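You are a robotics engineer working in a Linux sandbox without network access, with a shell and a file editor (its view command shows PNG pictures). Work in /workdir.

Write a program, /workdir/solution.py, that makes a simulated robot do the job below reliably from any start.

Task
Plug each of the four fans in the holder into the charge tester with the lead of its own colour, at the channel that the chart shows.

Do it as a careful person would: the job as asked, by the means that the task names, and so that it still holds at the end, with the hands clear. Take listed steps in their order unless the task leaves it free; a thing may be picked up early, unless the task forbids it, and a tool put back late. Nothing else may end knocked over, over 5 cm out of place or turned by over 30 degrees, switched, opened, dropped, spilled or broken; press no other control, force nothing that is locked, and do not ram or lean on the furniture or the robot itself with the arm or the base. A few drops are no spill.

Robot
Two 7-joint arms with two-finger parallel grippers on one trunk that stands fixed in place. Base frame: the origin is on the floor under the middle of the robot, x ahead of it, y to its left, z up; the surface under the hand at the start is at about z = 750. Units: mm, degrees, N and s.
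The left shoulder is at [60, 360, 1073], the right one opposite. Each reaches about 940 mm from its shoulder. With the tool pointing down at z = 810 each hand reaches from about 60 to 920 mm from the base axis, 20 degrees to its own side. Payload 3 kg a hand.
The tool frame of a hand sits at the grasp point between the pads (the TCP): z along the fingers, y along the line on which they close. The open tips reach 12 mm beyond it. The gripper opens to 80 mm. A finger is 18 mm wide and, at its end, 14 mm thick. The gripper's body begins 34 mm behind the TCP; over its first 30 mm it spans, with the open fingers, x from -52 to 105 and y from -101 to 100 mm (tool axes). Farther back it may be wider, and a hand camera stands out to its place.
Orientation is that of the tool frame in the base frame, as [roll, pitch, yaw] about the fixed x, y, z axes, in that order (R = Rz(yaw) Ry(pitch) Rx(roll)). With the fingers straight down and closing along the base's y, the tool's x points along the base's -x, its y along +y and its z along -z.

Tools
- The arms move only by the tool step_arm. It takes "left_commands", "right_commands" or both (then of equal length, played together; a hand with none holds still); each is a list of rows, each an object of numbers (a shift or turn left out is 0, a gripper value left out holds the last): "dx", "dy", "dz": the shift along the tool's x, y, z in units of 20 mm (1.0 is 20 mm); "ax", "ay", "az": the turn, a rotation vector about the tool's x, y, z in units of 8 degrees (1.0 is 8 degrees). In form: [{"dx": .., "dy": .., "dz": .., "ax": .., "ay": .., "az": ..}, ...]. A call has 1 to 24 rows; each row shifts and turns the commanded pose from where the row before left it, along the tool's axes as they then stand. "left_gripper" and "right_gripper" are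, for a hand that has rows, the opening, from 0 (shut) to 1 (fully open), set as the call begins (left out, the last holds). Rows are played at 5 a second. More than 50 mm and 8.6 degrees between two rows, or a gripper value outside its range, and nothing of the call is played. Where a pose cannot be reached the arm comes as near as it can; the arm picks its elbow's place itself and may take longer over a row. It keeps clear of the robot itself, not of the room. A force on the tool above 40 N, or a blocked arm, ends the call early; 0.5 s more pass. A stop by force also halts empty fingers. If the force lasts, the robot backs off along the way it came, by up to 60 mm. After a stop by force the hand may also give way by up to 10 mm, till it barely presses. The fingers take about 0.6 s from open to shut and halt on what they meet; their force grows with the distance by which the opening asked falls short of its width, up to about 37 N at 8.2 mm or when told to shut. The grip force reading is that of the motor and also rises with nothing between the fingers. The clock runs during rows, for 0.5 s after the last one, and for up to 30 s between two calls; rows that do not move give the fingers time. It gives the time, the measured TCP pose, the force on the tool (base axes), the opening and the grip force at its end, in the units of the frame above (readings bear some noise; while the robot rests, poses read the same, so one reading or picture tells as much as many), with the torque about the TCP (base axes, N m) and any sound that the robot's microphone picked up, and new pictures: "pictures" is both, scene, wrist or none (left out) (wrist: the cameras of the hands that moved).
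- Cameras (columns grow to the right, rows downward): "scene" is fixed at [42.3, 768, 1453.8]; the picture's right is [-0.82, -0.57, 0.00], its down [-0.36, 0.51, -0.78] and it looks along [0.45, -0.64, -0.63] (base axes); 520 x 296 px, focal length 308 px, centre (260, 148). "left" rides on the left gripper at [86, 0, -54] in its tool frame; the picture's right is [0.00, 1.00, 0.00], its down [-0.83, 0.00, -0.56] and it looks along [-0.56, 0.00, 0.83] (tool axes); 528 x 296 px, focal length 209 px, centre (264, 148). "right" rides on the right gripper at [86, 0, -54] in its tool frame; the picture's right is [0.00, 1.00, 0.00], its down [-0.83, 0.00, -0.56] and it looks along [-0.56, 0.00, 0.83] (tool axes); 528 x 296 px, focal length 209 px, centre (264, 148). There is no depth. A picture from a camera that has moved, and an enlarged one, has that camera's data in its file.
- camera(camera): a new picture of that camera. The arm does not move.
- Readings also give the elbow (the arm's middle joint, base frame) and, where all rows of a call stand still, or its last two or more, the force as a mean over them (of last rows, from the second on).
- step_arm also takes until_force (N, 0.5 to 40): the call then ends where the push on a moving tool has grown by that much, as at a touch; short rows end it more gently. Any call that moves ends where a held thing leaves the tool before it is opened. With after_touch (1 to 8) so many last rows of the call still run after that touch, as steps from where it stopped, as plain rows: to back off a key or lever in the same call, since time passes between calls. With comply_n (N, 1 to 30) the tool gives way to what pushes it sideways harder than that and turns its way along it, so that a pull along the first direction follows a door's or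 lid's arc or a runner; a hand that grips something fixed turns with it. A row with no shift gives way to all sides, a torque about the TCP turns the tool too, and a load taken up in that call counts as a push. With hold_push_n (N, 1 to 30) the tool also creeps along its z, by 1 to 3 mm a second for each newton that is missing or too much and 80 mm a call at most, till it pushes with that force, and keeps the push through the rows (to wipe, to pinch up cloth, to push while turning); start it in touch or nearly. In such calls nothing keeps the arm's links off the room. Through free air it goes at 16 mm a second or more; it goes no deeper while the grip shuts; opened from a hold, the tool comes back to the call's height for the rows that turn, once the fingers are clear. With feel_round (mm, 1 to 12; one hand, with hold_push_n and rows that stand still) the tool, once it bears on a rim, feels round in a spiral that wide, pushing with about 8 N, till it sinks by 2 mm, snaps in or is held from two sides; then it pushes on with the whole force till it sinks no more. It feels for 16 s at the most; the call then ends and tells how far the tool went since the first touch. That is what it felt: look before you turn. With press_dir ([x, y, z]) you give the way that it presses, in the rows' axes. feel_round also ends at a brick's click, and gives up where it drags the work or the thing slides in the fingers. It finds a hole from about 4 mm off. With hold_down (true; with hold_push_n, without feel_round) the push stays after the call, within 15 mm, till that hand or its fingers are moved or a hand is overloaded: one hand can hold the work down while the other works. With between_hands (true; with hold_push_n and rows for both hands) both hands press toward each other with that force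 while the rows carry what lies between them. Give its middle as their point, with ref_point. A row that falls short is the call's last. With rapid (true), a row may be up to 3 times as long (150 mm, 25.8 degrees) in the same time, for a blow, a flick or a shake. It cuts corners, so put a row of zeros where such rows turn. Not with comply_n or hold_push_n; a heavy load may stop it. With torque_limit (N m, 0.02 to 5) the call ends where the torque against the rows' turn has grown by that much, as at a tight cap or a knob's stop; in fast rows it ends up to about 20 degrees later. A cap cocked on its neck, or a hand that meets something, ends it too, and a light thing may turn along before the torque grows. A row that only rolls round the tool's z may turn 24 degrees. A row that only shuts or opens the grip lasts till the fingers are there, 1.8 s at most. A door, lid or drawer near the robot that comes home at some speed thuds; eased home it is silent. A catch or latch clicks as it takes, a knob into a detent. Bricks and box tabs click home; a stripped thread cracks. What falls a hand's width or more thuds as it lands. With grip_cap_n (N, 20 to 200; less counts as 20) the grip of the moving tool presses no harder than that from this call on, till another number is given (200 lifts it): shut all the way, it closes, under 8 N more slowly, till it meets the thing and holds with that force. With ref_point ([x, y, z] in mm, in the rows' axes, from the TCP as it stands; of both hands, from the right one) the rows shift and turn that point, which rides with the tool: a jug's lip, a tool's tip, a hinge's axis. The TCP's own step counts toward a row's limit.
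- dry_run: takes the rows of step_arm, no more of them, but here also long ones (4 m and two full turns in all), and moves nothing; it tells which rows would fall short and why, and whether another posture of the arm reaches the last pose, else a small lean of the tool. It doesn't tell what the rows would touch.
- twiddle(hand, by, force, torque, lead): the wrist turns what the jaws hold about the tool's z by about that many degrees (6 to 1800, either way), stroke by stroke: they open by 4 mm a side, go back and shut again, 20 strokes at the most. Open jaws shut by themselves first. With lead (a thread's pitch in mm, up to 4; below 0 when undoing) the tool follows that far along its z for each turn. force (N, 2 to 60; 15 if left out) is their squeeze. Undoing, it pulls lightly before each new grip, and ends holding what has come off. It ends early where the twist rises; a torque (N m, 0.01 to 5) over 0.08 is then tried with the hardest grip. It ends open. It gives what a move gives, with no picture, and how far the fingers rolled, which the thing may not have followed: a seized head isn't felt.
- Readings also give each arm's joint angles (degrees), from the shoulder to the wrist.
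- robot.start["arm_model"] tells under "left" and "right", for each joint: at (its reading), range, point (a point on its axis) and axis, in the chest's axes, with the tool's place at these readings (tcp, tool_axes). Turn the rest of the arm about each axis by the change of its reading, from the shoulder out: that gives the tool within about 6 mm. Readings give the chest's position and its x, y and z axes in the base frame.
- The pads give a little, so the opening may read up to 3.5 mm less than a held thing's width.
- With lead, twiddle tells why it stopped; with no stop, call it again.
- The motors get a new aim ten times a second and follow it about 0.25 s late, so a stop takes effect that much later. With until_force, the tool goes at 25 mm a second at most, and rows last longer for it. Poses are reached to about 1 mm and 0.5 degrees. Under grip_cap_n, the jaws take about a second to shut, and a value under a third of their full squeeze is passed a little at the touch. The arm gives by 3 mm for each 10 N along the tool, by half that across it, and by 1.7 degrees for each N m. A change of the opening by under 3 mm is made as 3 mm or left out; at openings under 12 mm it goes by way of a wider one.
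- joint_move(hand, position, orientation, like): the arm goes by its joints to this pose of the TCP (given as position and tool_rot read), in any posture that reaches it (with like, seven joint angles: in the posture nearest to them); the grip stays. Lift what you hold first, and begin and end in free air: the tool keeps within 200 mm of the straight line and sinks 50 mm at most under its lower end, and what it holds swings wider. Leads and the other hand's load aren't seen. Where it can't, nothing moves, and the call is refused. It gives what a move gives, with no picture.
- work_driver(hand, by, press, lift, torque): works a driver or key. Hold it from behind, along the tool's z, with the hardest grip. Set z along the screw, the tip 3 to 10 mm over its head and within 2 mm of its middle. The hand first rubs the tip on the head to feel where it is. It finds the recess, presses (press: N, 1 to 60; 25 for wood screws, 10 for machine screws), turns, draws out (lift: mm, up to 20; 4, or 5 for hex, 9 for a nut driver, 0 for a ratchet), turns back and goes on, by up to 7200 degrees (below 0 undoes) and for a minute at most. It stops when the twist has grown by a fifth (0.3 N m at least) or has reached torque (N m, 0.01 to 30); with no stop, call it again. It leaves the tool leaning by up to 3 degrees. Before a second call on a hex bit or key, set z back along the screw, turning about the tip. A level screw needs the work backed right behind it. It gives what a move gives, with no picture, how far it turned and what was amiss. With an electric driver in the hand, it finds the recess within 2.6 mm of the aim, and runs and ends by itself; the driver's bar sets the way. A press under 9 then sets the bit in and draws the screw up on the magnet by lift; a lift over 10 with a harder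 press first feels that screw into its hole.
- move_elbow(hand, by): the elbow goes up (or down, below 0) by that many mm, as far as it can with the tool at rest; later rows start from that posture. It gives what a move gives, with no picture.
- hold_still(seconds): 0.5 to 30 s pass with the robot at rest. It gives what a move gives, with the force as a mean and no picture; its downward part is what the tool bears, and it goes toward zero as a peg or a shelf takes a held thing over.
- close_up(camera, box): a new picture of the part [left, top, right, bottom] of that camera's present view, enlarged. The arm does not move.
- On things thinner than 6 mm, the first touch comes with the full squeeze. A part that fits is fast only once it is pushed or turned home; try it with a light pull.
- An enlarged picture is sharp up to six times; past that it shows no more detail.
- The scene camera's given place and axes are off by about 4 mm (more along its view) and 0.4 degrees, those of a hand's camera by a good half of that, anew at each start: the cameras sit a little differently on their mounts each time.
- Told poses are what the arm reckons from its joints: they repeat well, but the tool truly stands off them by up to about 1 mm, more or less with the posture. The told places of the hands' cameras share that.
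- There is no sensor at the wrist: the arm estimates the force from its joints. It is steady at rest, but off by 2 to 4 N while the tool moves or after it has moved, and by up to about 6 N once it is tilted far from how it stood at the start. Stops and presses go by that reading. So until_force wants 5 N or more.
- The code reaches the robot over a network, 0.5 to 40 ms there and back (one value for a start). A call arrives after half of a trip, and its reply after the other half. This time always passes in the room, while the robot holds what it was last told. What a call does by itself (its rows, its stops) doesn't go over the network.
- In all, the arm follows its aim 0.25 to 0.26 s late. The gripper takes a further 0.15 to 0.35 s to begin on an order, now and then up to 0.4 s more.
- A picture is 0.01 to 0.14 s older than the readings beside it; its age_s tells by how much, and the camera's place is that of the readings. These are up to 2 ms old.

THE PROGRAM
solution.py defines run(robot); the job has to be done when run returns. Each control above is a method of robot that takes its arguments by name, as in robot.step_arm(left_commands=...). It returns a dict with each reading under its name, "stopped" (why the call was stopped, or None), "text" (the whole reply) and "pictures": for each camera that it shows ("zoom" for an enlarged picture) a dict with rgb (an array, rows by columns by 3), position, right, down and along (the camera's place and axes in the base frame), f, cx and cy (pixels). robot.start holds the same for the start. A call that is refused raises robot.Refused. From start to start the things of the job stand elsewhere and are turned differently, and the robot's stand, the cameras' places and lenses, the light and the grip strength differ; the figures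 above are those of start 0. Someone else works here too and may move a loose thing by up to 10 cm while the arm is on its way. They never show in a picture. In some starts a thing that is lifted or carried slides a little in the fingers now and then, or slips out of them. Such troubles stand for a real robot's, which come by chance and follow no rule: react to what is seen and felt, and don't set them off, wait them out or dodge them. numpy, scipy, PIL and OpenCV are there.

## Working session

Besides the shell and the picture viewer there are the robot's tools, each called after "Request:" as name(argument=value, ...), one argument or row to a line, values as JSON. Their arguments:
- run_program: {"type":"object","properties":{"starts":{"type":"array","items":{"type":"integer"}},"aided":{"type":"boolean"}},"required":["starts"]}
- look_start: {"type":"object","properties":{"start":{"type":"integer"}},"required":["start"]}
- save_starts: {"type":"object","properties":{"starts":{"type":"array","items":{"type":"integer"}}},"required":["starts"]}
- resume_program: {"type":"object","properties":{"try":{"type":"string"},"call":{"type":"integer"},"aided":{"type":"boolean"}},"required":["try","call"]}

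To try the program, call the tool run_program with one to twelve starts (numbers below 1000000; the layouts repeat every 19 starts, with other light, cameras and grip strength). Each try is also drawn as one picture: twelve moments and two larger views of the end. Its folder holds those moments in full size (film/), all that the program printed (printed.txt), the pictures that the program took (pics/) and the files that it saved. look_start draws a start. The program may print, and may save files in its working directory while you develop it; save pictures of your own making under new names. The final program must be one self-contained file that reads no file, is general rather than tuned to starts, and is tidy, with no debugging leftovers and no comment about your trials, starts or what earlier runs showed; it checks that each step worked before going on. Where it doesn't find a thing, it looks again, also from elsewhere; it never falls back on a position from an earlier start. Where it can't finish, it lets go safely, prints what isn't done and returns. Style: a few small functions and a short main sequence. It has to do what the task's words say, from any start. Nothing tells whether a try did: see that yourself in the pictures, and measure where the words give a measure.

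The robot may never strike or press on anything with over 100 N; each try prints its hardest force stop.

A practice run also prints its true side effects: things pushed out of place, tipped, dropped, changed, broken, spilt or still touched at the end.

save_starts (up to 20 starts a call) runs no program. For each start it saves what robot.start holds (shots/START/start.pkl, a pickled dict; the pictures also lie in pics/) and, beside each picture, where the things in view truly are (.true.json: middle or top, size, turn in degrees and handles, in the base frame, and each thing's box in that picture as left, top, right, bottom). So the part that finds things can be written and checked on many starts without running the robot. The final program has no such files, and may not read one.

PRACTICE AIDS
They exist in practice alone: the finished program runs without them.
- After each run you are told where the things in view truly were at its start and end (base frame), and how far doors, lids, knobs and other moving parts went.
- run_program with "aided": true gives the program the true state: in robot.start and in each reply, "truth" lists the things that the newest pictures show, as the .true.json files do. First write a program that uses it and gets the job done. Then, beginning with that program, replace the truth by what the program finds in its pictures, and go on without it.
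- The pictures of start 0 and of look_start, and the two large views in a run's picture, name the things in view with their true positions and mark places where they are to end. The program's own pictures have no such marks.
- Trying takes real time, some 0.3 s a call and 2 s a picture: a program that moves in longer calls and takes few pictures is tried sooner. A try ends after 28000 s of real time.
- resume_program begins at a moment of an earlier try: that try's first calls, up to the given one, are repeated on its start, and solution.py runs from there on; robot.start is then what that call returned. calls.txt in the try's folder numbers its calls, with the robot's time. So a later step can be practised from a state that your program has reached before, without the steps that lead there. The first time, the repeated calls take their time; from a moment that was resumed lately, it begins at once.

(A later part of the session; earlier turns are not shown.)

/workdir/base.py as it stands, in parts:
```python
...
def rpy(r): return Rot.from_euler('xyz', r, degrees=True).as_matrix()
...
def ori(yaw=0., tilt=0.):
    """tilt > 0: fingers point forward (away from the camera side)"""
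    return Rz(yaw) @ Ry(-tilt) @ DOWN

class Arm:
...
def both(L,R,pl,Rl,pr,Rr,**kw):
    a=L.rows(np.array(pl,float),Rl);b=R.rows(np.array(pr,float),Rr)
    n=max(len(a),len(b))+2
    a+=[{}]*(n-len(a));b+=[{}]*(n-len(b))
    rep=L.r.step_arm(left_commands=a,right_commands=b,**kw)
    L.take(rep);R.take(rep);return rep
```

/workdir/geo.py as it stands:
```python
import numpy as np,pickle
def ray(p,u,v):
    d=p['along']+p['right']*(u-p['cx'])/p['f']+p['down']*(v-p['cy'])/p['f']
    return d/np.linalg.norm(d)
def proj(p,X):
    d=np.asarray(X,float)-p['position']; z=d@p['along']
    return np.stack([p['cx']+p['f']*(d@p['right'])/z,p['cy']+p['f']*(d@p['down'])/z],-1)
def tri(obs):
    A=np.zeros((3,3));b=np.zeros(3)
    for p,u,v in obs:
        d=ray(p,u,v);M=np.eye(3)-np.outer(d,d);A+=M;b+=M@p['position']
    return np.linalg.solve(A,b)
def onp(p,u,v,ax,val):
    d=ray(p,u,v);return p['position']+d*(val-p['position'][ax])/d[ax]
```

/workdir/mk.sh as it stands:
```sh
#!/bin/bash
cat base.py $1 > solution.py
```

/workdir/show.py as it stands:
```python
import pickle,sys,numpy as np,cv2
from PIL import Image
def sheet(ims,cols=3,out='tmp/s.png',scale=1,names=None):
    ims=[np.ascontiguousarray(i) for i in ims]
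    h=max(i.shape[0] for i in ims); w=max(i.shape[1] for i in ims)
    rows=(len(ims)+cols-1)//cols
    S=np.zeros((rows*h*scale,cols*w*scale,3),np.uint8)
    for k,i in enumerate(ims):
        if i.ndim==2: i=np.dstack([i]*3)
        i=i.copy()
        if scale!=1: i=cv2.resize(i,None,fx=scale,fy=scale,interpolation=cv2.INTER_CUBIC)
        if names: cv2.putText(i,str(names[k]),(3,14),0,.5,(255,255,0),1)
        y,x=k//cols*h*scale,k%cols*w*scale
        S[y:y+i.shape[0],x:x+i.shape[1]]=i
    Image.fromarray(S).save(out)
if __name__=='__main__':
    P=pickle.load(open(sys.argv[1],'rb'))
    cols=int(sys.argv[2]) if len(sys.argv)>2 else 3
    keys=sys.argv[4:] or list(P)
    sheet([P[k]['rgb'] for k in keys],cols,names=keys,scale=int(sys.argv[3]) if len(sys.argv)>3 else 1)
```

Request:
run_program(
  starts=[0,5,8,9,11,14,15,18],
  aided=true,
)

```text
start 0: the program ran to its end; ended at 26 s after 35 calls; force stops 0; side effects: none; picture: runs/016_start0/film.png
truly, at the start (base frame, mm): white lead middle [447.0, 53.0, 753.0]; small white plug middle [405.0, 312.0, 754.0], turned 8.0 degrees; wide white plug middle [495.0, -208.0, 754.0], turned -170.0 degrees; pink lead middle [401.0, 237.0, 753.0]; small pink plug middle [394.0, 496.0, 754.0], turned -2.0 degrees; wide pink plug middle [391.0, -25.0, 755.0], turned 171.0 degrees; purple lead middle [449.0, 110.0, 752.0]; small purple plug middle [459.0, 374.0, 754.0], turned -2.0 degrees; wide purple plug middle [438.0, -157.0, 754.0], turned 178.0 degrees; black lead middle [381.0, 115.0, 752.0]; small black plug middle [372.0, 376.0, 754.0], turned 3.0 degrees; wide black plug middle [384.0, -150.0, 754.0], turned -178.0 degrees; white test fan middle [598.0, 390.0, 804.0], turned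 -180.0 degrees; pink test fan middle [598.0, 314.0, 804.0], turned -180.0 degrees; purple test fan middle [598.0, 238.0, 804.0], turned -180.0 degrees; black test fan middle [598.0, 162.0, 804.0], turned -180.0 degrees
truly, at the end (base frame, mm): white lead middle [447.0, 53.0, 753.0]; small white plug middle [405.0, 312.0, 754.0], turned 8.0 degrees; wide white plug middle [495.0, -208.0, 754.0], turned -170.0 degrees; pink lead middle [401.0, 237.0, 753.0]; small pink plug middle [394.0, 496.0, 754.0], turned -2.0 degrees; wide pink plug middle [391.0, -25.0, 755.0], turned 171.0 degrees; purple lead middle [449.0, 110.0, 752.0]; small purple plug middle [459.0, 374.0, 754.0], turned -2.0 degrees; wide purple plug middle [438.0, -157.0, 754.0], turned 178.0 degrees; black lead middle [381.0, 115.0, 752.0]; small black plug middle [372.0, 376.0, 754.0], turned 3.0 degrees; wide black plug middle [384.0, -150.0, 754.0], turned -178.0 degrees; white test fan middle [598.0, 390.0, 804.0], turned -180.0 degrees; pink test fan middle [598.0, 314.0, 804.0], turned -180.0 degrees; purple test fan middle [598.0, 238.0, 804.0], turned -180.0 degrees; red tape gun middle [459.0, 624.0, 779.0], turned 10.0 degrees
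[389.3 360.4 865.9] [-10.6, -11.0, 12.3, 169.0, 6.1, 21.7, 85.6]
[379.7 360.3 865.4] [-10.2, -12.4, 12.2, 170.6, 6.8, 21.7, 85.2]
[372.6 359.9 866.4] [-9.7, -13.8, 12.1, 171.8, 7.4, 21.9, 84.8]
[366.4 359.9 866.2] [-9.3, -14.9, 11.9, 172.9, 7.9, 21.9, 84.6]
[359.9 360.1 865.9] [-14.3, -16.2, 18.7, 173.8, 13.6, 22.2, 80.8]
[353.6 359.2 866.2] [-32.2, -20.4, 43.1, 173.6, 33.7, 25.5, 67.7]

start 5: the program ran to its end; ended at 18 s after 28 calls; force stops 0; side effects: none; picture: runs/016_start5/film.png
truly, at the start (base frame, mm): white lead middle [423.0, 10.0, 752.0]; small white plug middle [424.0, 274.0, 754.0], turned 0.0 degrees; wide white plug middle [422.0, -257.0, 754.0], turned 180.0 degrees; pink lead middle [320.0, 83.0, 752.0]; wide pink plug middle [300.0, -184.0, 754.0], turned 176.0 degrees; purple lead middle [474.0, 16.0, 752.0]; small purple plug middle [472.0, 280.0, 754.0], turned 0.0 degrees; wide purple plug middle [475.0, -252.0, 754.0], turned -180.0 degrees; black lead middle [380.0, 97.0, 752.0]; small black plug middle [409.0, 359.0, 754.0], turned -6.0 degrees; wide black plug middle [350.0, -169.0, 754.0], turned 174.0 degrees; pink test fan middle [598.0, 214.0, 804.0], turned -180.0 degrees; white test fan middle [598.0, 290.0, 804.0], turned -180.0 degrees; purple test fan middle [598.0, 138.0, 804.0], turned -180.0 degrees; black test fan middle [598.0, 62.0, 804.0], turned -180.0 degrees; wiring chart middle [819.0, 10.0, 883.0], turned -90.0 degrees
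truly, at the end (base frame, mm): white lead middle [423.0, 10.0, 752.0]; small white plug middle [424.0, 274.0, 754.0], turned 0.0 degrees; wide white plug middle [422.0, -257.0, 754.0], turned 180.0 degrees; pink lead middle [320.0, 83.0, 752.0]; small pink plug middle [338.0, 347.0, 754.0], turned -4.0 degrees; wide pink plug middle [300.0, -184.0, 754.0], turned 176.0 degrees; purple lead middle [474.0, 16.0, 752.0]; small purple plug middle [472.0, 280.0, 754.0], turned 0.0 degrees; wide purple plug middle [475.0, -252.0, 754.0], turned -180.0 degrees; black lead middle [380.0, 97.0, 752.0]; small black plug middle [409.0, 359.0, 754.0], turned -6.0 degrees; wide black plug middle [350.0, -169.0, 754.0], turned 174.0 degrees; white test fan middle [598.0, 290.0, 804.0], turned -180.0 degrees; pink test fan middle [598.0, 214.0, 804.0], turned -180.0 degrees; purple test fan middle [598.0, 138.0, 804.0], turned -180.0 degrees; black test fan middle [598.0, 62.0, 804.0], turned -180.0 degrees

start 8: the program ran to its end; ended at 18 s after 28 calls; force stops 0; side effects: none; picture: runs/016_start8/film.png
truly, at the start (base frame, mm): white lead middle [410.0, 25.0, 753.0]; wide white plug middle [412.0, -237.0, 754.0], turned -175.0 degrees; pink lead middle [413.0, 152.0, 752.0]; wide pink plug middle [431.0, -111.0, 754.0], turned -178.0 degrees; purple lead middle [467.0, 20.0, 752.0]; wide purple plug middle [486.0, -247.0, 754.0], turned -176.0 degrees; black lead middle [321.0, 90.0, 752.0]; wide black plug middle [366.0, -174.0, 754.0], turned -170.0 degrees; pink test fan middle [598.0, 264.0, 804.0], turned -180.0 degrees; purple test fan middle [598.0, 188.0, 804.0], turned -180.0 degrees; white test fan middle [598.0, 340.0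, 804.0], turned -180.0 degrees; black test fan middle [598.0, 112.0, 804.0], turned -180.0 degrees; wiring chart middle [818.0, 36.0, 883.0], turned -91.0 degrees
truly, at the end (base frame, mm): white lead middle [410.0, 25.0, 753.0]; small white plug middle [393.0, 283.0, 754.0], turned 8.0 degrees; wide white plug middle [412.0, -237.0, 754.0], turned -175.0 degrees; pink lead middle [413.0, 152.0, 752.0]; small pink plug middle [390.0, 411.0, 754.0], turned 10.0 degrees; wide pink plug middle [431.0, -111.0, 754.0], turned -178.0 degrees; purple lead middle [467.0, 20.0, 752.0]; small purple plug middle [447.0, 283.0, 754.0], turned 4.0 degrees; wide purple plug middle [486.0, -247.0, 754.0], turned -176.0 degrees; black lead middle [321.0, 90.0, 752.0]; small black plug middle [277.0, 350.0, 754.0], turned 10.0 degrees; wide black plug middle [366.0, -174.0, 754.0], turned -170.0 degrees; white test fan middle [598.0, 340.0, 804.0], turned -180.0 degrees; pink test fan middle [598.0, 264.0, 804.0], turned -180.0 degrees; purple test fan middle [598.0, 188.0, 804.0], turned -180.0 degrees; black test fan middle [598.0, 112.0, 804.0], turned -180.0 degrees

start 9: the program ran to its end; ended at 18 s after 28 calls; force stops 0; side effects: none; picture: runs/016_start9/film.png
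truly, at the start (base frame, mm): white lead middle [452.0, 151.0, 752.0]; wide white plug middle [424.0, -114.0, 754.0], turned 174.0 degrees; pink lead middle [276.0, 10.0, 752.0]; wide pink plug middle [291.0, -258.0, 754.0], turned -177.0 degrees; purple lead middle [475.0, 38.0, 752.0]; wide purple plug middle [465.0, -230.0, 754.0], turned 179.0 degrees; black lead middle [365.0, 26.0, 752.0]; wide black plug middle [362.0, -241.0, 754.0], turned 180.0 degrees; white test fan middle [598.0, 340.0, 804.0], turned -180.0 degrees; pink test fan middle [598.0, 264.0, 804.0], turned -180.0 degrees; purple test fan middle [598.0, 188.0, 804.0], turned -180.0 degrees; black test fan middle [598.0, 112.0, 804.0], turned -180.0 degrees; wiring chart middle [812.0, 64.0, 883.0], turned -90.0 degrees; red tape gun middle [459.0, 574.0, 779.0], turned 10.0 degrees
truly, at the end (base frame, mm): white lead middle [452.0, 151.0, 752.0]; small white plug middle [480.0, 413.0, 754.0], turned -5.0 degrees; wide white plug middle [424.0, -114.0, 754.0], turned 174.0 degrees; pink lead middle [276.0, 10.0, 752.0]; small pink plug middle [261.0, 273.0, 754.0], turned 3.0 degrees; wide pink plug middle [291.0, -258.0, 754.0], turned -177.0 degrees; purple lead middle [475.0, 38.0, 752.0]; small purple plug middle [488.0, 302.0, 754.0], turned -4.0 degrees; wide purple plug middle [465.0, -230.0, 754.0], turned 179.0 degrees; black lead middle [365.0, 26.0, 752.0]; small black plug middle [367.0, 290.0, 754.0], turned 0.0 degrees; wide black plug middle [362.0, -241.0, 754.0], turned 180.0 degrees; white test fan middle [598.0, 340.0, 804.0], turned -180.0 degrees; pink test fan middle [598.0, 264.0, 804.0], turned -180.0 degrees; purple test fan middle [598.0, 188.0, 804.0], turned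 -180.0 degrees; black test fan middle [598.0, 112.0, 804.0], turned -180.0 degrees

start 11: the program crashed; ended at 6 s after 8 calls; force stops 0; side effects: none; picture: runs/016_start11/film.png
truly, at the start (base frame, mm): white lead middle [524.0, 8.0, 753.0]; small white plug middle [499.0, 271.0, 754.0], turned 3.0 degrees; wide white plug middle [547.0, -259.0, 754.0], turned -175.0 degrees; pink lead middle [403.0, 27.0, 752.0]; wide pink plug middle [399.0, -241.0, 754.0], turned 179.0 degrees; purple lead middle [564.0, 122.0, 752.0]; small purple plug middle [565.0, 386.0, 754.0], turned 0.0 degrees; wide purple plug middle [562.0, -146.0, 754.0], turned 180.0 degrees; black lead middle [499.0, 106.0, 752.0]; small black plug middle [528.0, 367.0, 754.0], turned -3.0 degrees; wide black plug middle [470.0, -159.0, 754.0], turned 174.0 degrees; white test fan middle [698.0, 340.0, 804.0], turned -180.0 degrees; pink test fan middle [698.0, 264.0, 804.0], turned -180.0 degrees; purple test fan middle [698.0, 188.0, 804.0], turned -180.0 degrees; red tape gun middle [559.0, 574.0, 779.0], turned 10.0 degrees; black test fan middle [698.0, 112.0, 804.0], turned -180.0 degrees
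truly, at the end (base frame, mm): white lead middle [524.0, 8.0, 753.0]; small white plug middle [499.0, 271.0, 754.0], turned 3.0 degrees; wide white plug middle [547.0, -259.0, 754.0], turned -175.0 degrees; pink lead middle [403.0, 27.0, 752.0]; small pink plug middle [406.0, 291.0, 754.0], turned -1.0 degrees; wide pink plug middle [399.0, -241.0, 754.0], turned 179.0 degrees; purple lead middle [564.0, 122.0, 752.0]; small purple plug middle [565.0, 386.0, 754.0], turned 0.0 degrees; wide purple plug middle [562.0, -146.0, 754.0], turned 180.0 degrees; black lead middle [499.0, 106.0, 752.0]; small black plug middle [528.0, 367.0, 754.0], turned -3.0 degrees; wide black plug middle [470.0, -159.0, 754.0], turned 174.0 degrees
Traceback (most recent call last):
  File "solution.py", line 77, in run
    X0,yw=T['white test fan']['centre'][0]-88,T['white test fan']['centre'][1]
          ~^^^^^^^^^^^^^^^^^^
KeyError: 'white test fan'

start 14: the program ran to its end; ended at 18 s after 28 calls; force stops 0; side effects: none; picture: runs/016_start14/film.png
truly, at the start (base frame, mm): white lead middle [431.0, 223.0, 752.0]; small white plug middle [448.0, 487.0, 754.0], turned -14.0 degrees; wide white plug middle [417.0, -44.0, 754.0], turned 176.0 degrees; pink lead middle [291.0, 108.0, 752.0]; wide pink plug middle [279.0, -160.0, 754.0], turned 178.0 degrees; purple lead middle [464.0, 161.0, 752.0]; small purple plug middle [456.0, 422.0, 754.0], turned 5.0 degrees; wide purple plug middle [466.0, -106.0, 754.0], turned -179.0 degrees; black lead middle [417.0, 261.0, 753.0]; small black plug middle [485.0, 514.0, 754.0], turned -13.0 degrees; wide black plug middle [364.0, 0.0, 754.0], turned 166.0 degrees; pink test fan middle [598.0,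 364.0, 804.0], turned -180.0 degrees; white test fan middle [598.0, 440.0, 804.0], turned -180.0 degrees; purple test fan middle [598.0, 288.0, 804.0], turned -180.0 degrees; black test fan middle [598.0, 212.0, 804.0], turned -180.0 degrees; red tape gun middle [459.0, 674.0, 779.0], turned 10.0 degrees
truly, at the end (base frame, mm): white lead middle [431.0, 223.0, 752.0]; small white plug middle [448.0, 487.0, 754.0], turned -14.0 degrees; wide white plug middle [417.0, -44.0, 754.0], turned 176.0 degrees; pink lead middle [291.0, 108.0, 752.0]; small pink plug middle [302.0, 372.0, 754.0], turned -2.0 degrees; wide pink plug middle [279.0, -160.0, 754.0], turned 178.0 degrees; purple lead middle [464.0, 161.0, 752.0]; small purple plug middle [456.0, 422.0, 754.0], turned 5.0 degrees; wide purple plug middle [466.0, -106.0, 754.0], turned -179.0 degrees; black lead middle [417.0, 261.0, 753.0]; small black plug middle [485.0, 514.0, 754.0], turned -13.0 degrees; wide black plug middle [364.0, 0.0, 754.0], turned 166.0 degrees; white test fan middle [598.0, 440.0, 804.0], turned -180.0 degrees; pink test fan middle [598.0, 364.0, 804.0], turned -180.0 degrees; purple test fan middle [598.0, 288.0, 804.0], turned -180.0 degrees; black test fan middle [598.0, 212.0, 804.0], turned -180.0 degrees

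start 15: the program ran to its end; ended at 18 s after 28 calls; force stops 0; side effects: none; picture: runs/016_start15/film.png
truly, at the start (base frame, mm): white lead middle [411.0, 132.0, 752.0]; wide white plug middle [415.0, -135.0, 754.0], turned -179.0 degrees; pink lead middle [296.0, 111.0, 752.0]; wide pink plug middle [269.0, -155.0, 754.0], turned 174.0 degrees; purple lead middle [472.0, 23.0, 752.0]; wide purple plug middle [486.0, -245.0, 754.0], turned -177.0 degrees; black lead middle [354.0, 54.0, 752.0]; wide black plug middle [320.0, -212.0, 754.0], turned 173.0 degrees; pink test fan middle [598.0, 264.0, 804.0], turned -180.0 degrees; white test fan middle [598.0, 340.0, 804.0], turned -180.0 degrees; purple test fan middle [598.0, 188.0, 804.0], turned -180.0 degrees; black test fan middle [598.0, 112.0, 804.0], turned -180.0 degrees; wiring chart middle [814.0, 84.0, 883.0], turned -89.0 degrees; red tape gun middle [459.0, 574.0, 779.0], turned 10.0 degrees
truly, at the end (base frame, mm): white lead middle [411.0, 132.0, 752.0]; small white plug middle [406.0, 396.0, 754.0], turned 1.0 degrees; wide white plug middle [415.0, -135.0, 754.0], turned -179.0 degrees; pink lead middle [296.0, 111.0, 752.0]; small pink plug middle [321.0, 374.0, 754.0], turned -6.0 degrees; wide pink plug middle [269.0, -155.0, 754.0], turned 174.0 degrees; purple lead middle [472.0, 23.0, 752.0]; small purple plug middle [459.0, 286.0, 754.0], turned 3.0 degrees; wide purple plug middle [486.0, -245.0, 754.0], turned -177.0 degrees; black lead middle [354.0, 54.0, 752.0]; small black plug middle [387.0, 316.0, 754.0], turned -7.0 degrees; wide black plug middle [320.0, -212.0, 754.0], turned 173.0 degrees; white test fan middle [598.0, 340.0, 804.0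], turned -180.0 degrees; pink test fan middle [598.0, 264.0, 804.0], turned -180.0 degrees; purple test fan middle [598.0, 188.0, 804.0], turned -180.0 degrees; black test fan middle [598.0, 112.0, 804.0], turned -180.0 degrees

start 18: the program ran to its end; ended at 18 s after 28 calls; force stops 0; side effects: none; picture: runs/016_start18/film.png
truly, at the start (base frame, mm): white lead middle [368.0, 3.0, 752.0]; small white plug middle [326.0, 264.0, 754.0], turned 9.0 degrees; pink lead middle [428.0, 22.0, 753.0]; small pink plug middle [385.0, 279.0, 754.0], turned 9.0 degrees; wide pink plug middle [452.0, -242.0, 754.0], turned -176.0 degrees; purple lead middle [509.0, 92.0, 752.0]; small purple plug middle [526.0, 356.0, 754.0], turned -4.0 degrees; wide purple plug middle [491.0, -175.0, 754.0], turned 176.0 degrees; black lead middle [413.0, 72.0, 752.0]; small black plug middle [401.0, 332.0, 754.0], turned 3.0 degrees; wide black plug middle [418.0, -192.0, 754.0], turned -179.0 degrees; white test fan middle [648.0, 340.0, 804.0], turned -180.0 degrees; pink test fan middle [648.0, 264.0, 804.0], turned -180.0 degrees; purple test fan middle [648.0, 188.0, 804.0], turned -180.0 degrees; black test fan middle [648.0, 112.0, 804.0], turned -180.0 degrees; red tape gun middle [509.0, 574.0, 779.0], turned 10.0 degrees
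truly, at the end (base frame, mm): white lead middle [368.0, 3.0, 752.0]; small white plug middle [326.0, 264.0, 754.0], turned 9.0 degrees; wide white plug middle [410.0, -261.0, 754.0], turned -171.0 degrees; pink lead middle [428.0, 22.0, 753.0]; small pink plug middle [385.0, 279.0, 754.0], turned 9.0 degrees; wide pink plug middle [452.0, -242.0, 754.0], turned -176.0 degrees; purple lead middle [509.0, 92.0, 752.0]; small purple plug middle [526.0, 356.0, 754.0], turned -4.0 degrees; wide purple plug middle [491.0, -175.0, 754.0], turned 176.0 degrees; black lead middle [413.0, 72.0, 752.0]; small black plug middle [401.0, 332.0, 754.0], turned 3.0 degrees; wide black plug middle [418.0, -192.0, 754.0], turned -179.0 degrees; white test fan middle [648.0, 340.0, 804.0], turned -180.0 degrees; pink test fan middle [648.0, 264.0, 804.0], turned -180.0 degrees; purple test fan middle [648.0, 188.0, 804.0], turned -180.0 degrees; black test fan middle [648.0, 112.0, 804.0], turned -180.0 degrees
```

```bash
cd /workdir; python3 show.py runs/016_start14/P.pkl 3
```

```text
(no output)
```

View /workdir/tmp/s.png

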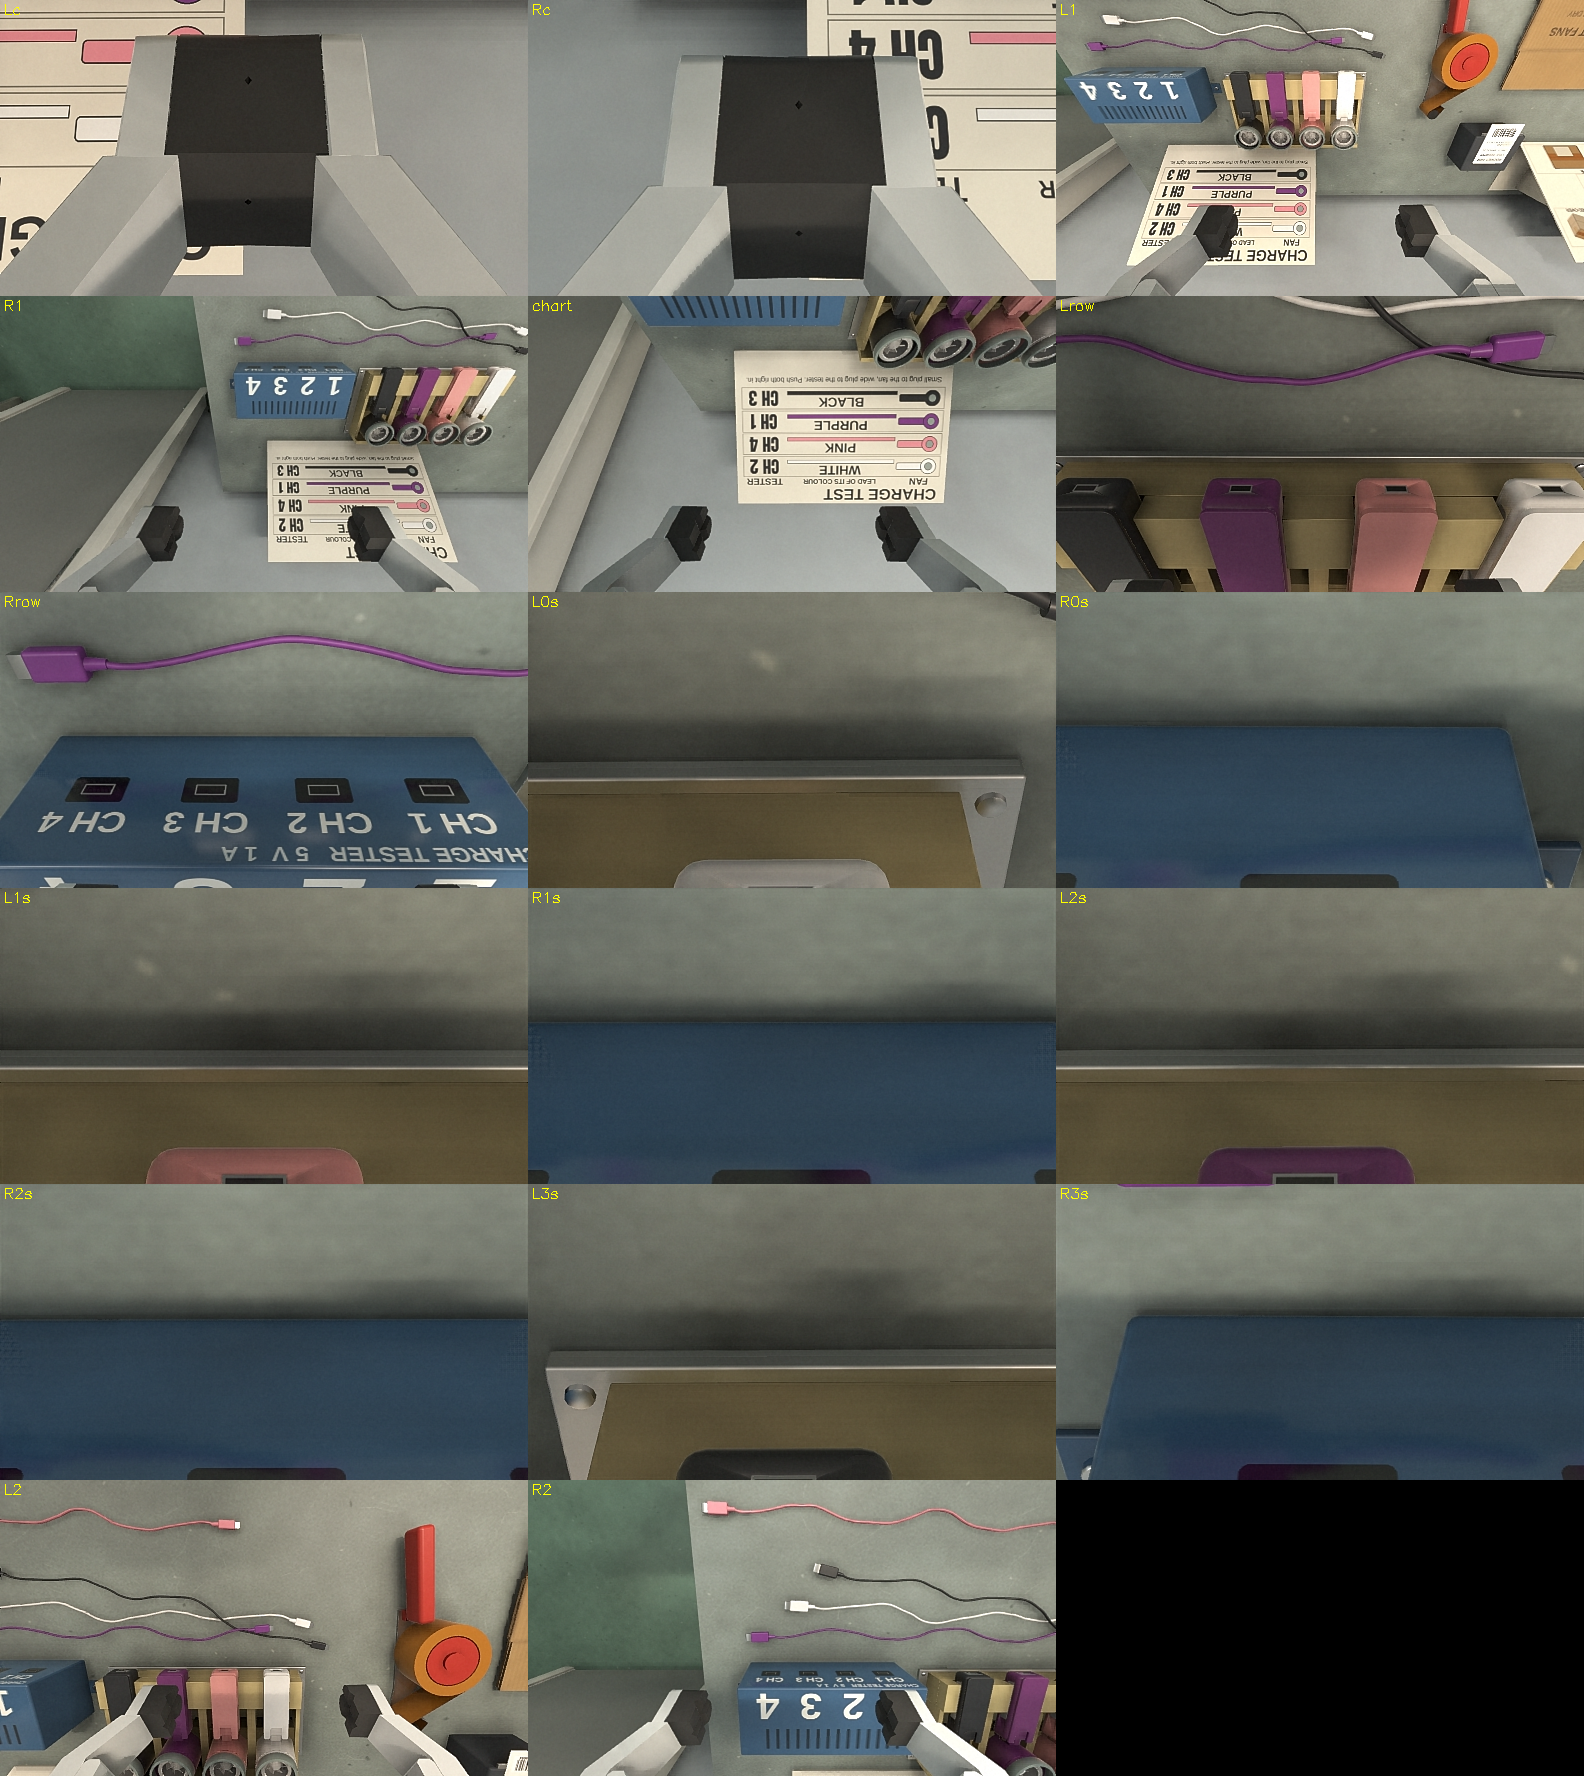

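```bash
cd /workdir; cat > c2.py <<'E'
import pickle,glob,numpy as np,cv2
from geo import *
from show import sheet
np.set_printoptions(precision=2,suppress=True,linewidth=200)
# mean finger picture: back-project on plane tool x=9
ims=[]
pics=[]
for d in sorted(glob.glob('runs/010_*')+glob.glob('runs/016_*')):
    P=pickle.load(open(d+'/P.pkl','rb'))
    for k in ('Lc','Rc'): pics.append(P[k])
print(len(pics),pics[0]['f'],pics[0]['cx'],pics[0]['cy'],[round(p['f']) for p in pics])
def toolpic(p):
    q=dict(p);q['position']=np.array([86.,0,-54]);q['right']=np.array([0,1.,0]);
    a=np.radians(34);q['along']=np.array([-np.sin(a),0,np.cos(a)]);q['down']=np.array([-np.cos(a),0,-np.sin(a)]);return q
P=pickle.load(open('runs/016_start14/P.pkl','rb'));p=P['L1'];print(p['position'],p['along'],p['down'],p['right'])
for p in pics[:12]:
    q=toolpic(p)
    zs=np.arange(16,-20,-.1);ys=np.arange(-22,22,.1)
    Z,Y=np.meshgrid(zs,ys,indexing='ij');X=np.stack([Z*0+9,Y,Z],-1)
    uv=proj(q,X).astype(np.float32);im=cv2.remap(p['rgb'],uv[...,0],uv[...,1],cv2.INTER_LINEAR)
    for y in (-14,-9,9,14): cv2.line(im,(int((y+22)*10),0),(int((y+22)*10),400),(255,0,0),1)
    for z in (12,-7): cv2.line(im,(0,int((16-z)*10)),(500,int((16-z)*10)),(255,0,0),1)
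    ims.append(im)
sheet(ims,4)
E
python3 c2.py
```

```text
32 837.5 264.0 -192.0 [838, 838, 838, 838, 838, 838, 838, 838, 838, 838, 838, 838, 838, 838, 838, 838, 838, 838, 838, 838, 838, 838, 838, 838, 838, 838, 838, 838, 838, 838, 838, 838]
[ 394.2  380.4 1254.9] [ 0.56  0.   -0.83] [ 0.83 -0.    0.56] [-0.  1.  0.]
```

View /workdir/tmp/s.png

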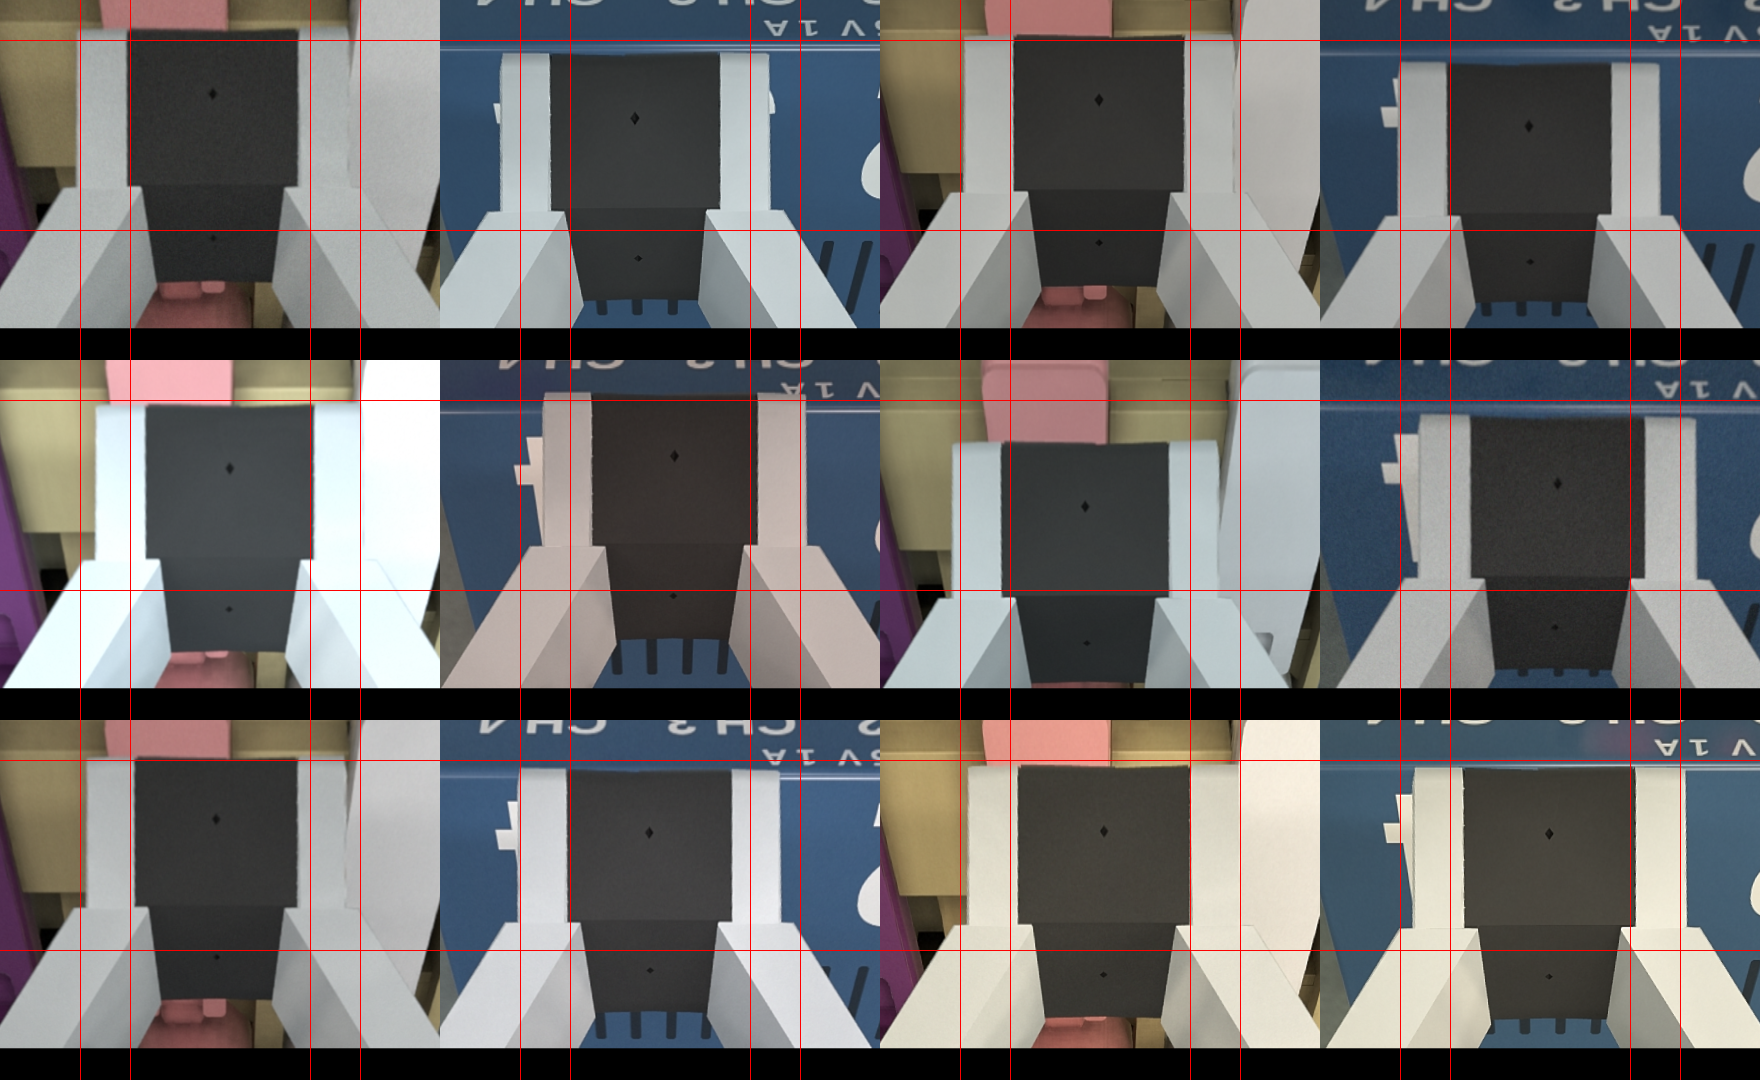

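```bash
cd /workdir; cat > c3.py <<'E'
import pickle,glob,numpy as np,cv2
from geo import *
np.set_printoptions(precision=2,suppress=True,linewidth=200)
a=np.radians(34)
def toolpic(p):
    q=dict(p);q['position']=np.array([86.,0,-54]);q['right']=np.array([0,1.,0]);
    q['along']=np.array([-np.sin(a),0,np.cos(a)]);q['down']=np.array([-np.cos(a),0,-np.sin(a)]);return q
from base import rpy
out=[]
for i in range(19):
    s=pickle.load(open(f'shots/{i}/start.pkl','rb'))
    for side in ('left','right'):
        R=rpy(s[side+'_tool_rot']);p=s['pictures'][side]
        out.append(np.r_[R.T@(p['position']-s[side+'_position']),R.T@p['along'],R.T@p['down']])
np.set_printoptions(precision=4)
print(np.mean(out,0),np.std(out,0)); a=np.arcsin(-np.mean(out,0)[3]); print(np.degrees(a),p['position'],p['along'])
res=[]
for d in sorted(glob.glob('runs/010_*')+glob.glob('runs/016_*')):
    P=pickle.load(open(d+'/P.pkl','rb'))
    for k in ('Lc','Rc'):
        q=toolpic(P[k]);q['position']=np.mean(out,0)[:3]
        zs=np.arange(6,-14,-.05);ys=np.arange(-16,16,.05)
        Z,Y=np.meshgrid(zs,ys,indexing='ij');X=np.stack([Z*0+9,Y,Z],-1)
        uv=proj(q,X).astype(np.float32);g=cv2.remap(q['rgb'].mean(2).astype(np.float32),uv[...,0],uv[...,1],cv2.INTER_LINEAR)
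        pr=g[:120].mean(0); dp=np.gradient(cv2.GaussianBlur(pr[None],(0,0),3)[0])
        mid=len(ys)//2
        lo=np.median(pr[mid-60:mid+60]);
        l=np.argmin(dp[:mid]*(np.roll(pr,-15)[:mid]<lo*1.5)); r=mid+np.argmax(dp[mid:]*(np.roll(pr,15)[mid:]<lo*1.5))
        col=np.c_[g[:,l+10:l+20],g[:,r-20:r-10]].mean(1); st=np.argmax(np.gradient(cv2.GaussianBlur(col[None],(0,0),3)[0]))
        res.append([(ys[l]+ys[r])/2,(ys[r]-ys[l])/2,zs[st]])
res=np.array(res);np.set_printoptions(precision=2);print(res.T);print(res.mean(0),res.std(0))
E
python3 c3.py
```

```text
[ 85.573   -0.0799 -53.7356  -0.562    0.0003   0.8272  -0.8272   0.0001  -0.562 ] [0.7347 0.5959 0.5087 0.0008 0.0012 0.0005 0.0005 0.0009 0.0008]
34.191402063896064 [ 441.7 -153.9 1118. ] [ 0.5612  0.0001 -0.8277]
[[-0.85 -2.57 -0.25 -1.22  0.85  1.35 -1.62  1.63 -0.5  -1.17  0.25  0.83  1.88 -1.22 -0.2  -2.1   2.03  3.53  1.63  1.2  -1.87  0.65  0.6  -0.65  0.9  -0.9  -3.    1.   -1.12 -0.6  -1.4  -2.32]
 [ 8.5   8.43  8.45  8.18  8.35  8.25  8.33  8.68  8.1   8.18  8.55  8.53  8.43  8.33  8.35  8.2   7.98  8.58  8.03  8.65  8.38  8.5   7.9   8.25  8.05  8.1   8.4   7.95  8.43  8.2   8.7   7.98]
 [-3.   -5.35 -3.5  -5.85 -4.25 -2.9  -8.05 -6.15 -3.05 -4.55 -4.8  -5.1  -6.75 -4.2  -4.85 -5.05 -4.2  -5.95 -6.35 -4.2  -3.4  -6.7  -3.9  -6.35 -1.75 -6.4  -5.35 -3.25 -6.2  -4.3  -4.   -5.5 ]]
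[-0.17  8.31 -4.85] [1.52 0.22 1.38]
```

```bash
cd /workdir; cat > c3.py <<'E'
import pickle,glob,numpy as np,cv2
from geo import *
from base import rpy
np.set_printoptions(precision=2,suppress=True,linewidth=200)
res=[]
for d in sorted(glob.glob('runs/010_*')+glob.glob('runs/016_*')):
    P=pickle.load(open(d+'/P.pkl','rb')); s=pickle.load(open(f'shots/{d.split("start")[1]}/start.pkl','rb'))
    for k,side in (('Lc','left'),('Rc','right')):
        R=rpy(s[side+'_tool_rot']);p=s['pictures'][side]
        q=dict(P[k]);q['position']=R.T@(p['position']-s[side+'_position'])
        for n in ('along','right','down'): q[n]=R.T@p[n]
        zs=np.arange(6,-14,-.05);ys=np.arange(-16,16,.05)
        Z,Y=np.meshgrid(zs,ys,indexing='ij');X=np.stack([Z*0+9,Y,Z],-1)
        uv=proj(q,X).astype(np.float32);g=cv2.remap(q['rgb'].mean(2).astype(np.float32),uv[...,0],uv[...,1],cv2.INTER_LINEAR)
        pr=g[:120].mean(0); dp=np.gradient(cv2.GaussianBlur(pr[None],(0,0),3)[0])
        mid=len(ys)//2
        lo=np.median(pr[mid-60:mid+60]);
        l=np.argmin(dp[:mid]*(np.roll(pr,-15)[:mid]<lo*1.5)); r=mid+np.argmax(dp[mid:]*(np.roll(pr,15)[mid:]<lo*1.5))
        col=np.c_[g[:,l+10:l+20],g[:,r-20:r-10]].mean(1); st=np.argmax(np.gradient(cv2.GaussianBlur(col[None],(0,0),3)[0]))
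        res.append([(ys[l]+ys[r])/2,(ys[r]-ys[l])/2,zs[st],*q['position']])
res=np.array(res);print(res.T);print(res.mean(0),res.std(0))
E
python3 c3.py; python3 - <<'E'
import pickle,numpy as np,sys
sys.path.insert(0,'/workdir')
from base import rpy
P=pickle.load(open('/workdir/runs/016_start14/P.pkl','rb'))
for k in ('Lc','L1','Rc','R1','chart','Lrow','Rrow','L0s','R0s'): print(k,P[k]['position'],P[k]['along'],[ (n,P[k][n]) for n in P[k] if n not in('rgb','position','along','right','down')])
E
```

```text
[[ -0.65  -3.77  -0.5   -1.7    0.45   0.53  -1.7    0.75  -0.17   0.     0.88   0.68   2.25  -1.07   0.55  -0.92   2.7    3.15   1.1    1.93  -1.75  -0.42   0.9    0.4    0.93  -1.27  -3.     1.6
   -1.    -1.57  -1.47  -2.1 ]
 [  8.45   8.33   8.45   8.     8.35   8.33   8.35   8.75   8.13   8.25   8.53   8.43   8.4    8.18   8.4    8.08   7.95   8.45   8.05   8.83   8.35   8.43   7.95   8.25   8.08   8.28   8.45   8.05
    8.4    8.23   8.73   8.1 ]
 [ -3.75  -5.1   -3.95  -6.3   -4.6   -1.3   -8.4   -5.05  -3.5   -3.7   -5.25  -5.1   -7.1   -4.55  -5.2   -5.3   -4.85  -6.15  -6.65  -2.75  -3.9   -6.75  -4.    -5.7   -2.25  -4.85  -5.85  -2.9
   -6.9   -3.8   -4.5   -4.75]
 [ 85.2   84.59  85.5   83.9   85.5   86.5   85.81  86.29  85.8   86.2   85.3   84.59  85.3   84.1   85.9   84.6   85.4   84.69  85.71  86.9   85.4   84.9   86.    85.6   85.7   87.    86.    86.4
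   85.41  85.9   85.8   86.59]
 [  0.35  -1.19  -0.3   -0.5   -0.6   -0.95  -0.11  -1.1    0.35   1.1    0.4   -0.39   0.2   -0.     0.64   0.9    0.5   -0.5   -0.6    0.56  -0.    -1.24   0.2    0.9   -0.1   -0.5   -0.1    0.55
   -0.21  -1.3   -0.3    0.05]
 [-54.3  -52.85 -53.9  -53.   -54.2  -52.9  -54.25 -53.15 -54.3  -53.4  -54.   -53.05 -53.9  -53.1  -54.3  -53.4  -54.3  -53.3  -54.15 -53.2  -54.2  -53.4  -54.2  -53.2  -54.3  -53.2  -54.4  -53.8
  -54.15 -53.3  -54.3  -53.55]]
[ -0.14   8.31  -4.83  85.58  -0.1  -53.72] [1.58 0.22 1.49 0.74 0.63 0.52]
Lc [ 394.2  380.4 1254.9] [ 0.56  0.   -0.83] [('f', 837.5), ('cx', 264.0), ('cy', -192.0), ('age_s', 0.107)]
L1 [ 394.2  380.4 1254.9] [ 0.56  0.   -0.83] [('f', 209.4), ('cx', 264.0), ('cy', 148.0), ('age_s', 0.11)]
Rc [ 394.7  -60.7 1253. ] [ 0.56  0.   -0.83] [('f', 837.5), ('cx', 264.0), ('cy', -192.0), ('age_s', 0.106)]
R1 [ 394.7  -60.7 1253. ] [ 0.56  0.   -0.83] [('f', 209.4), ('cx', 264.0), ('cy', 148.0), ('age_s', 0.095)]
chart [ 429.1   59.3 1079.8] [ 0.91 -0.   -0.41] [('f', 209.4), ('cx', 264.0), ('cy', 148.0), ('age_s', 0.092)]
Lrow [388.7 324.7 922.4] [ 0.67  0.   -0.74] [('f', 358.9), ('cx', 264.0), ('cy', 185.7), ('age_s', 0.087)]
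Rrow [388.2  -1.7 921.2] [ 0.67 -0.   -0.74] [('f', 358.9), ('cx', 264.0), ('cy', 185.7), ('age_s', 0.096)]
L0s [394.1 440.5 883.7] [ 0.56 -0.   -0.83] [('f', 837.5), ('cx', 264.0), ('cy', 32.0), ('age_s', 0.09)]
R0s [389.8  79.9 874.4] [ 0.64  0.   -0.76] [('f', 837.5), ('cx', 264.0), ('cy', 72.0), ('age_s', 0.099)]
```

```bash
cd /workdir; ls runs/015_start1 runs/015_start1/pics | head -30; head -c 600 runs/015_start1/calls.txt; cat runs/015_start1/pics/$(ls runs/015_start1/pics | grep json | head -1)| head -c 900
cat > e13.py <<'E'
def run(robot):
    L, R = Arm(robot,'left'), Arm(robot,'right')
    def show(rep):
        for s in ('left','right'):
            r=rep if 'pictures' in rep and s in rep['pictures'] else robot.camera(camera=s)
            a={'left':L,'right':R}[s];p=r['pictures'][s]
            print(s,a.p,a.R.T@(p['position']-a.p),(a.R.T@p['along'])*100,end=' | ')
        print([k for k in r][:4])
    show(robot.start)
    both(L,R,L.p,L.R,R.p,R.R); show({})
    for pl,pr,yl,yr,t in (([480,380,1200],[480,-60,1200],0,0,0),([450,380,850],[450,-160,850],90,-90,0),([450,380,850],[450,-160,850],0,0,0),([450,180,830],[450,-160,830],0,0,15)):
        both(L,R,pl,ori(yl,t),pr,ori(yr,t)); show({})
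E
./mk.sh e13.py
```

```text
runs/015_start1:
P.pkl
calls.txt
film
film.png
pics
printed.txt
solution.py

runs/015_start1/pics:
000_left.json
000_left.png
000_right.json
000_right.png
000_scene.json
000_scene.png
004_left.json
004_left.png
005_zoom.json
005_zoom.png
009_left.json
009_left.png
013_zoom.json
013_zoom.png
022_zoom.json
022_zoom.png
026_left.json
026_left.png
031_left.json
031_left.png
1 2.1 s step_arm
2 3.5 s step_arm
3 4.4 s step_arm
4 4.4 s camera
5 4.5 s close_up
6 6.2 s step_arm
7 8.1 s step_arm
8 8.1 s camera
9 10.4 s step_arm
10 11.4 s step_arm
11 11.4 s close_up
12 12.1 s step_arm
13 13.0 s step_arm
14 13.8 s step_arm
15 14.7 s step_arm
16 17.4 s step_arm
17 18.2 s step_arm
18 20.5 s step_arm
19 20.5 s close_up
20 21.6 s step_arm
21 23.6 s step_arm
22 23.6 s camera
23 24.5 s step_arm
24 25.4 s step_arm
25 27.1 s step_arm
26 28.3 s step_arm
27 28.3 s camera
28 32.4 s step_arm
29 32.4 s camera
30 34.3 s step_arm
31 35.2 s step_arm
32 35.3 s close_up
33 36.1 s step_arm
{"position": [479.3, 361.9, 1185.1], "right": [0.0007, 1.0, -0.0008], "down": [0.8275, -0.0002, 0.5615], "along": [0.5615, -0.001, -0.8275], "f": 209.4, "cx": 264.0, "cy": 148.0, "age_s": 0.114}
```

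Request:
run_program(
  starts=[1],
  aided=true,
)

```text
start 1: the program ran to its end; ended at 12 s after 15 calls; force stops 0; side effects: none; picture: runs/017_start1/film.png
truly, at the start (base frame, mm): white lead middle [454.0, 154.0, 752.0]; small white plug middle [504.0, 411.0, 754.0], turned -11.0 degrees; wide white plug middle [403.0, -106.0, 754.0], turned 170.0 degrees; pink lead middle [324.0, 8.0, 754.0]; small pink plug middle [309.0, 271.0, 754.0], turned 3.0 degrees; wide pink plug middle [336.0, -258.0, 754.0], turned 178.0 degrees; purple lead middle [452.0, 55.0, 753.0]; small purple plug middle [484.0, 314.0, 754.0], turned -5.0 degrees; wide purple plug middle [421.0, -208.0, 754.0], turned 173.0 degrees; black lead middle [328.0, 12.0, 752.0]; small black plug middle [350.0, 274.0, 754.0], turned -6.0 degrees; wide black plug middle [300.0, -254.0, 754.0], turned 175.0 degrees; white test fan middle [598.0, 340.0, 804.0], turned -180.0 degrees; pink test fan middle [598.0, 264.0, 804.0], turned -180.0 degrees; purple test fan middle [598.0, 188.0, 804.0], turned -180.0 degrees; black test fan middle [598.0, 112.0, 804.0], turned -180.0 degrees
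truly, at the end (base frame, mm): white lead middle [454.0, 154.0, 752.0]; small white plug middle [504.0, 411.0, 754.0], turned -11.0 degrees; wide white plug middle [403.0, -106.0, 754.0], turned 170.0 degrees; pink lead middle [324.0, 8.0, 754.0]; wide pink plug middle [336.0, -258.0, 754.0], turned 178.0 degrees; purple lead middle [452.0, 55.0, 753.0]; small purple plug middle [484.0, 314.0, 754.0], turned -5.0 degrees; wide purple plug middle [421.0, -208.0, 754.0], turned 173.0 degrees; black lead middle [328.0, 12.0, 752.0]; wide black plug middle [300.0, -254.0, 754.0], turned 175.0 degrees; purple test fan middle [598.0, 188.0, 804.0], turned -180.0 degrees; black test fan middle [598.0, 112.0, 804.0], turned -180.0 degrees; pink test fan middle [598.0, 264.0, 804.0], turned -180.0 degrees; white test fan middle [598.0, 340.0, 804.0], turned -180.0 degrees; wiring chart middle [810.0, 31.0, 883.0], turned -93.0 degrees; red tape gun middle [459.0, 574.0, 779.0], turned 10.0 degrees
left [ 564.5  361.7 1130.8] [ 85.2    0.35 -54.3 ] [-56.15  -0.2   82.75] | right [ 620.6 -236.9 1104.4] [ 84.59  -1.19 -52.85] [-56.21  -0.08  82.7 ] | ['stopped', 'text', 't', 'left_position']
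left [ 564.6  361.6 1130.9] [ 85.2    0.25 -54.3 ] [-56.15  -0.19  82.75] | right [ 620.5 -237.1 1104.3] [ 84.59  -1.19 -52.95] [-56.2   -0.08  82.7 ] | ['stopped', 'text', 'taken', 'truth']
left [ 480.   380.2 1200. ] [ 85.2    0.05 -54.3 ] [-56.12  -0.22  82.77] | right [ 479.8  -59.6 1200.4] [ 84.6   -1.19 -53.1 ] [-56.11  -0.14  82.77] | ['stopped', 'text', 'taken', 'truth']
left [450.1 380.4 849.4] [ 85.49  -0.3  -54.15] [-56.11  -0.07  82.77] | right [ 450.6 -159.2  849.6] [ 84.57   0.94 -53.16] [-56.26  -0.17  82.67] | ['stopped', 'text', 'taken', 'truth']
left [449.9 380.3 849.3] [ 85.3  -0.2 -54. ] [-56.19  -0.06  82.72] | right [ 449.7 -160.2  849.8] [ 84.32  -0.94 -52.89] [-56.14  -0.21  82.76] | ['stopped', 'text', 'taken', 'truth']
left [449.1 179.  829.8] [ 85.38   0.09 -54.01] [-56.11  -0.13  82.77] | right [ 449.9 -160.2  830.5] [ 84.95  -0.96 -52.71] [-56.19  -0.14  82.72] | ['stopped', 'text', 'taken', 'truth']
```

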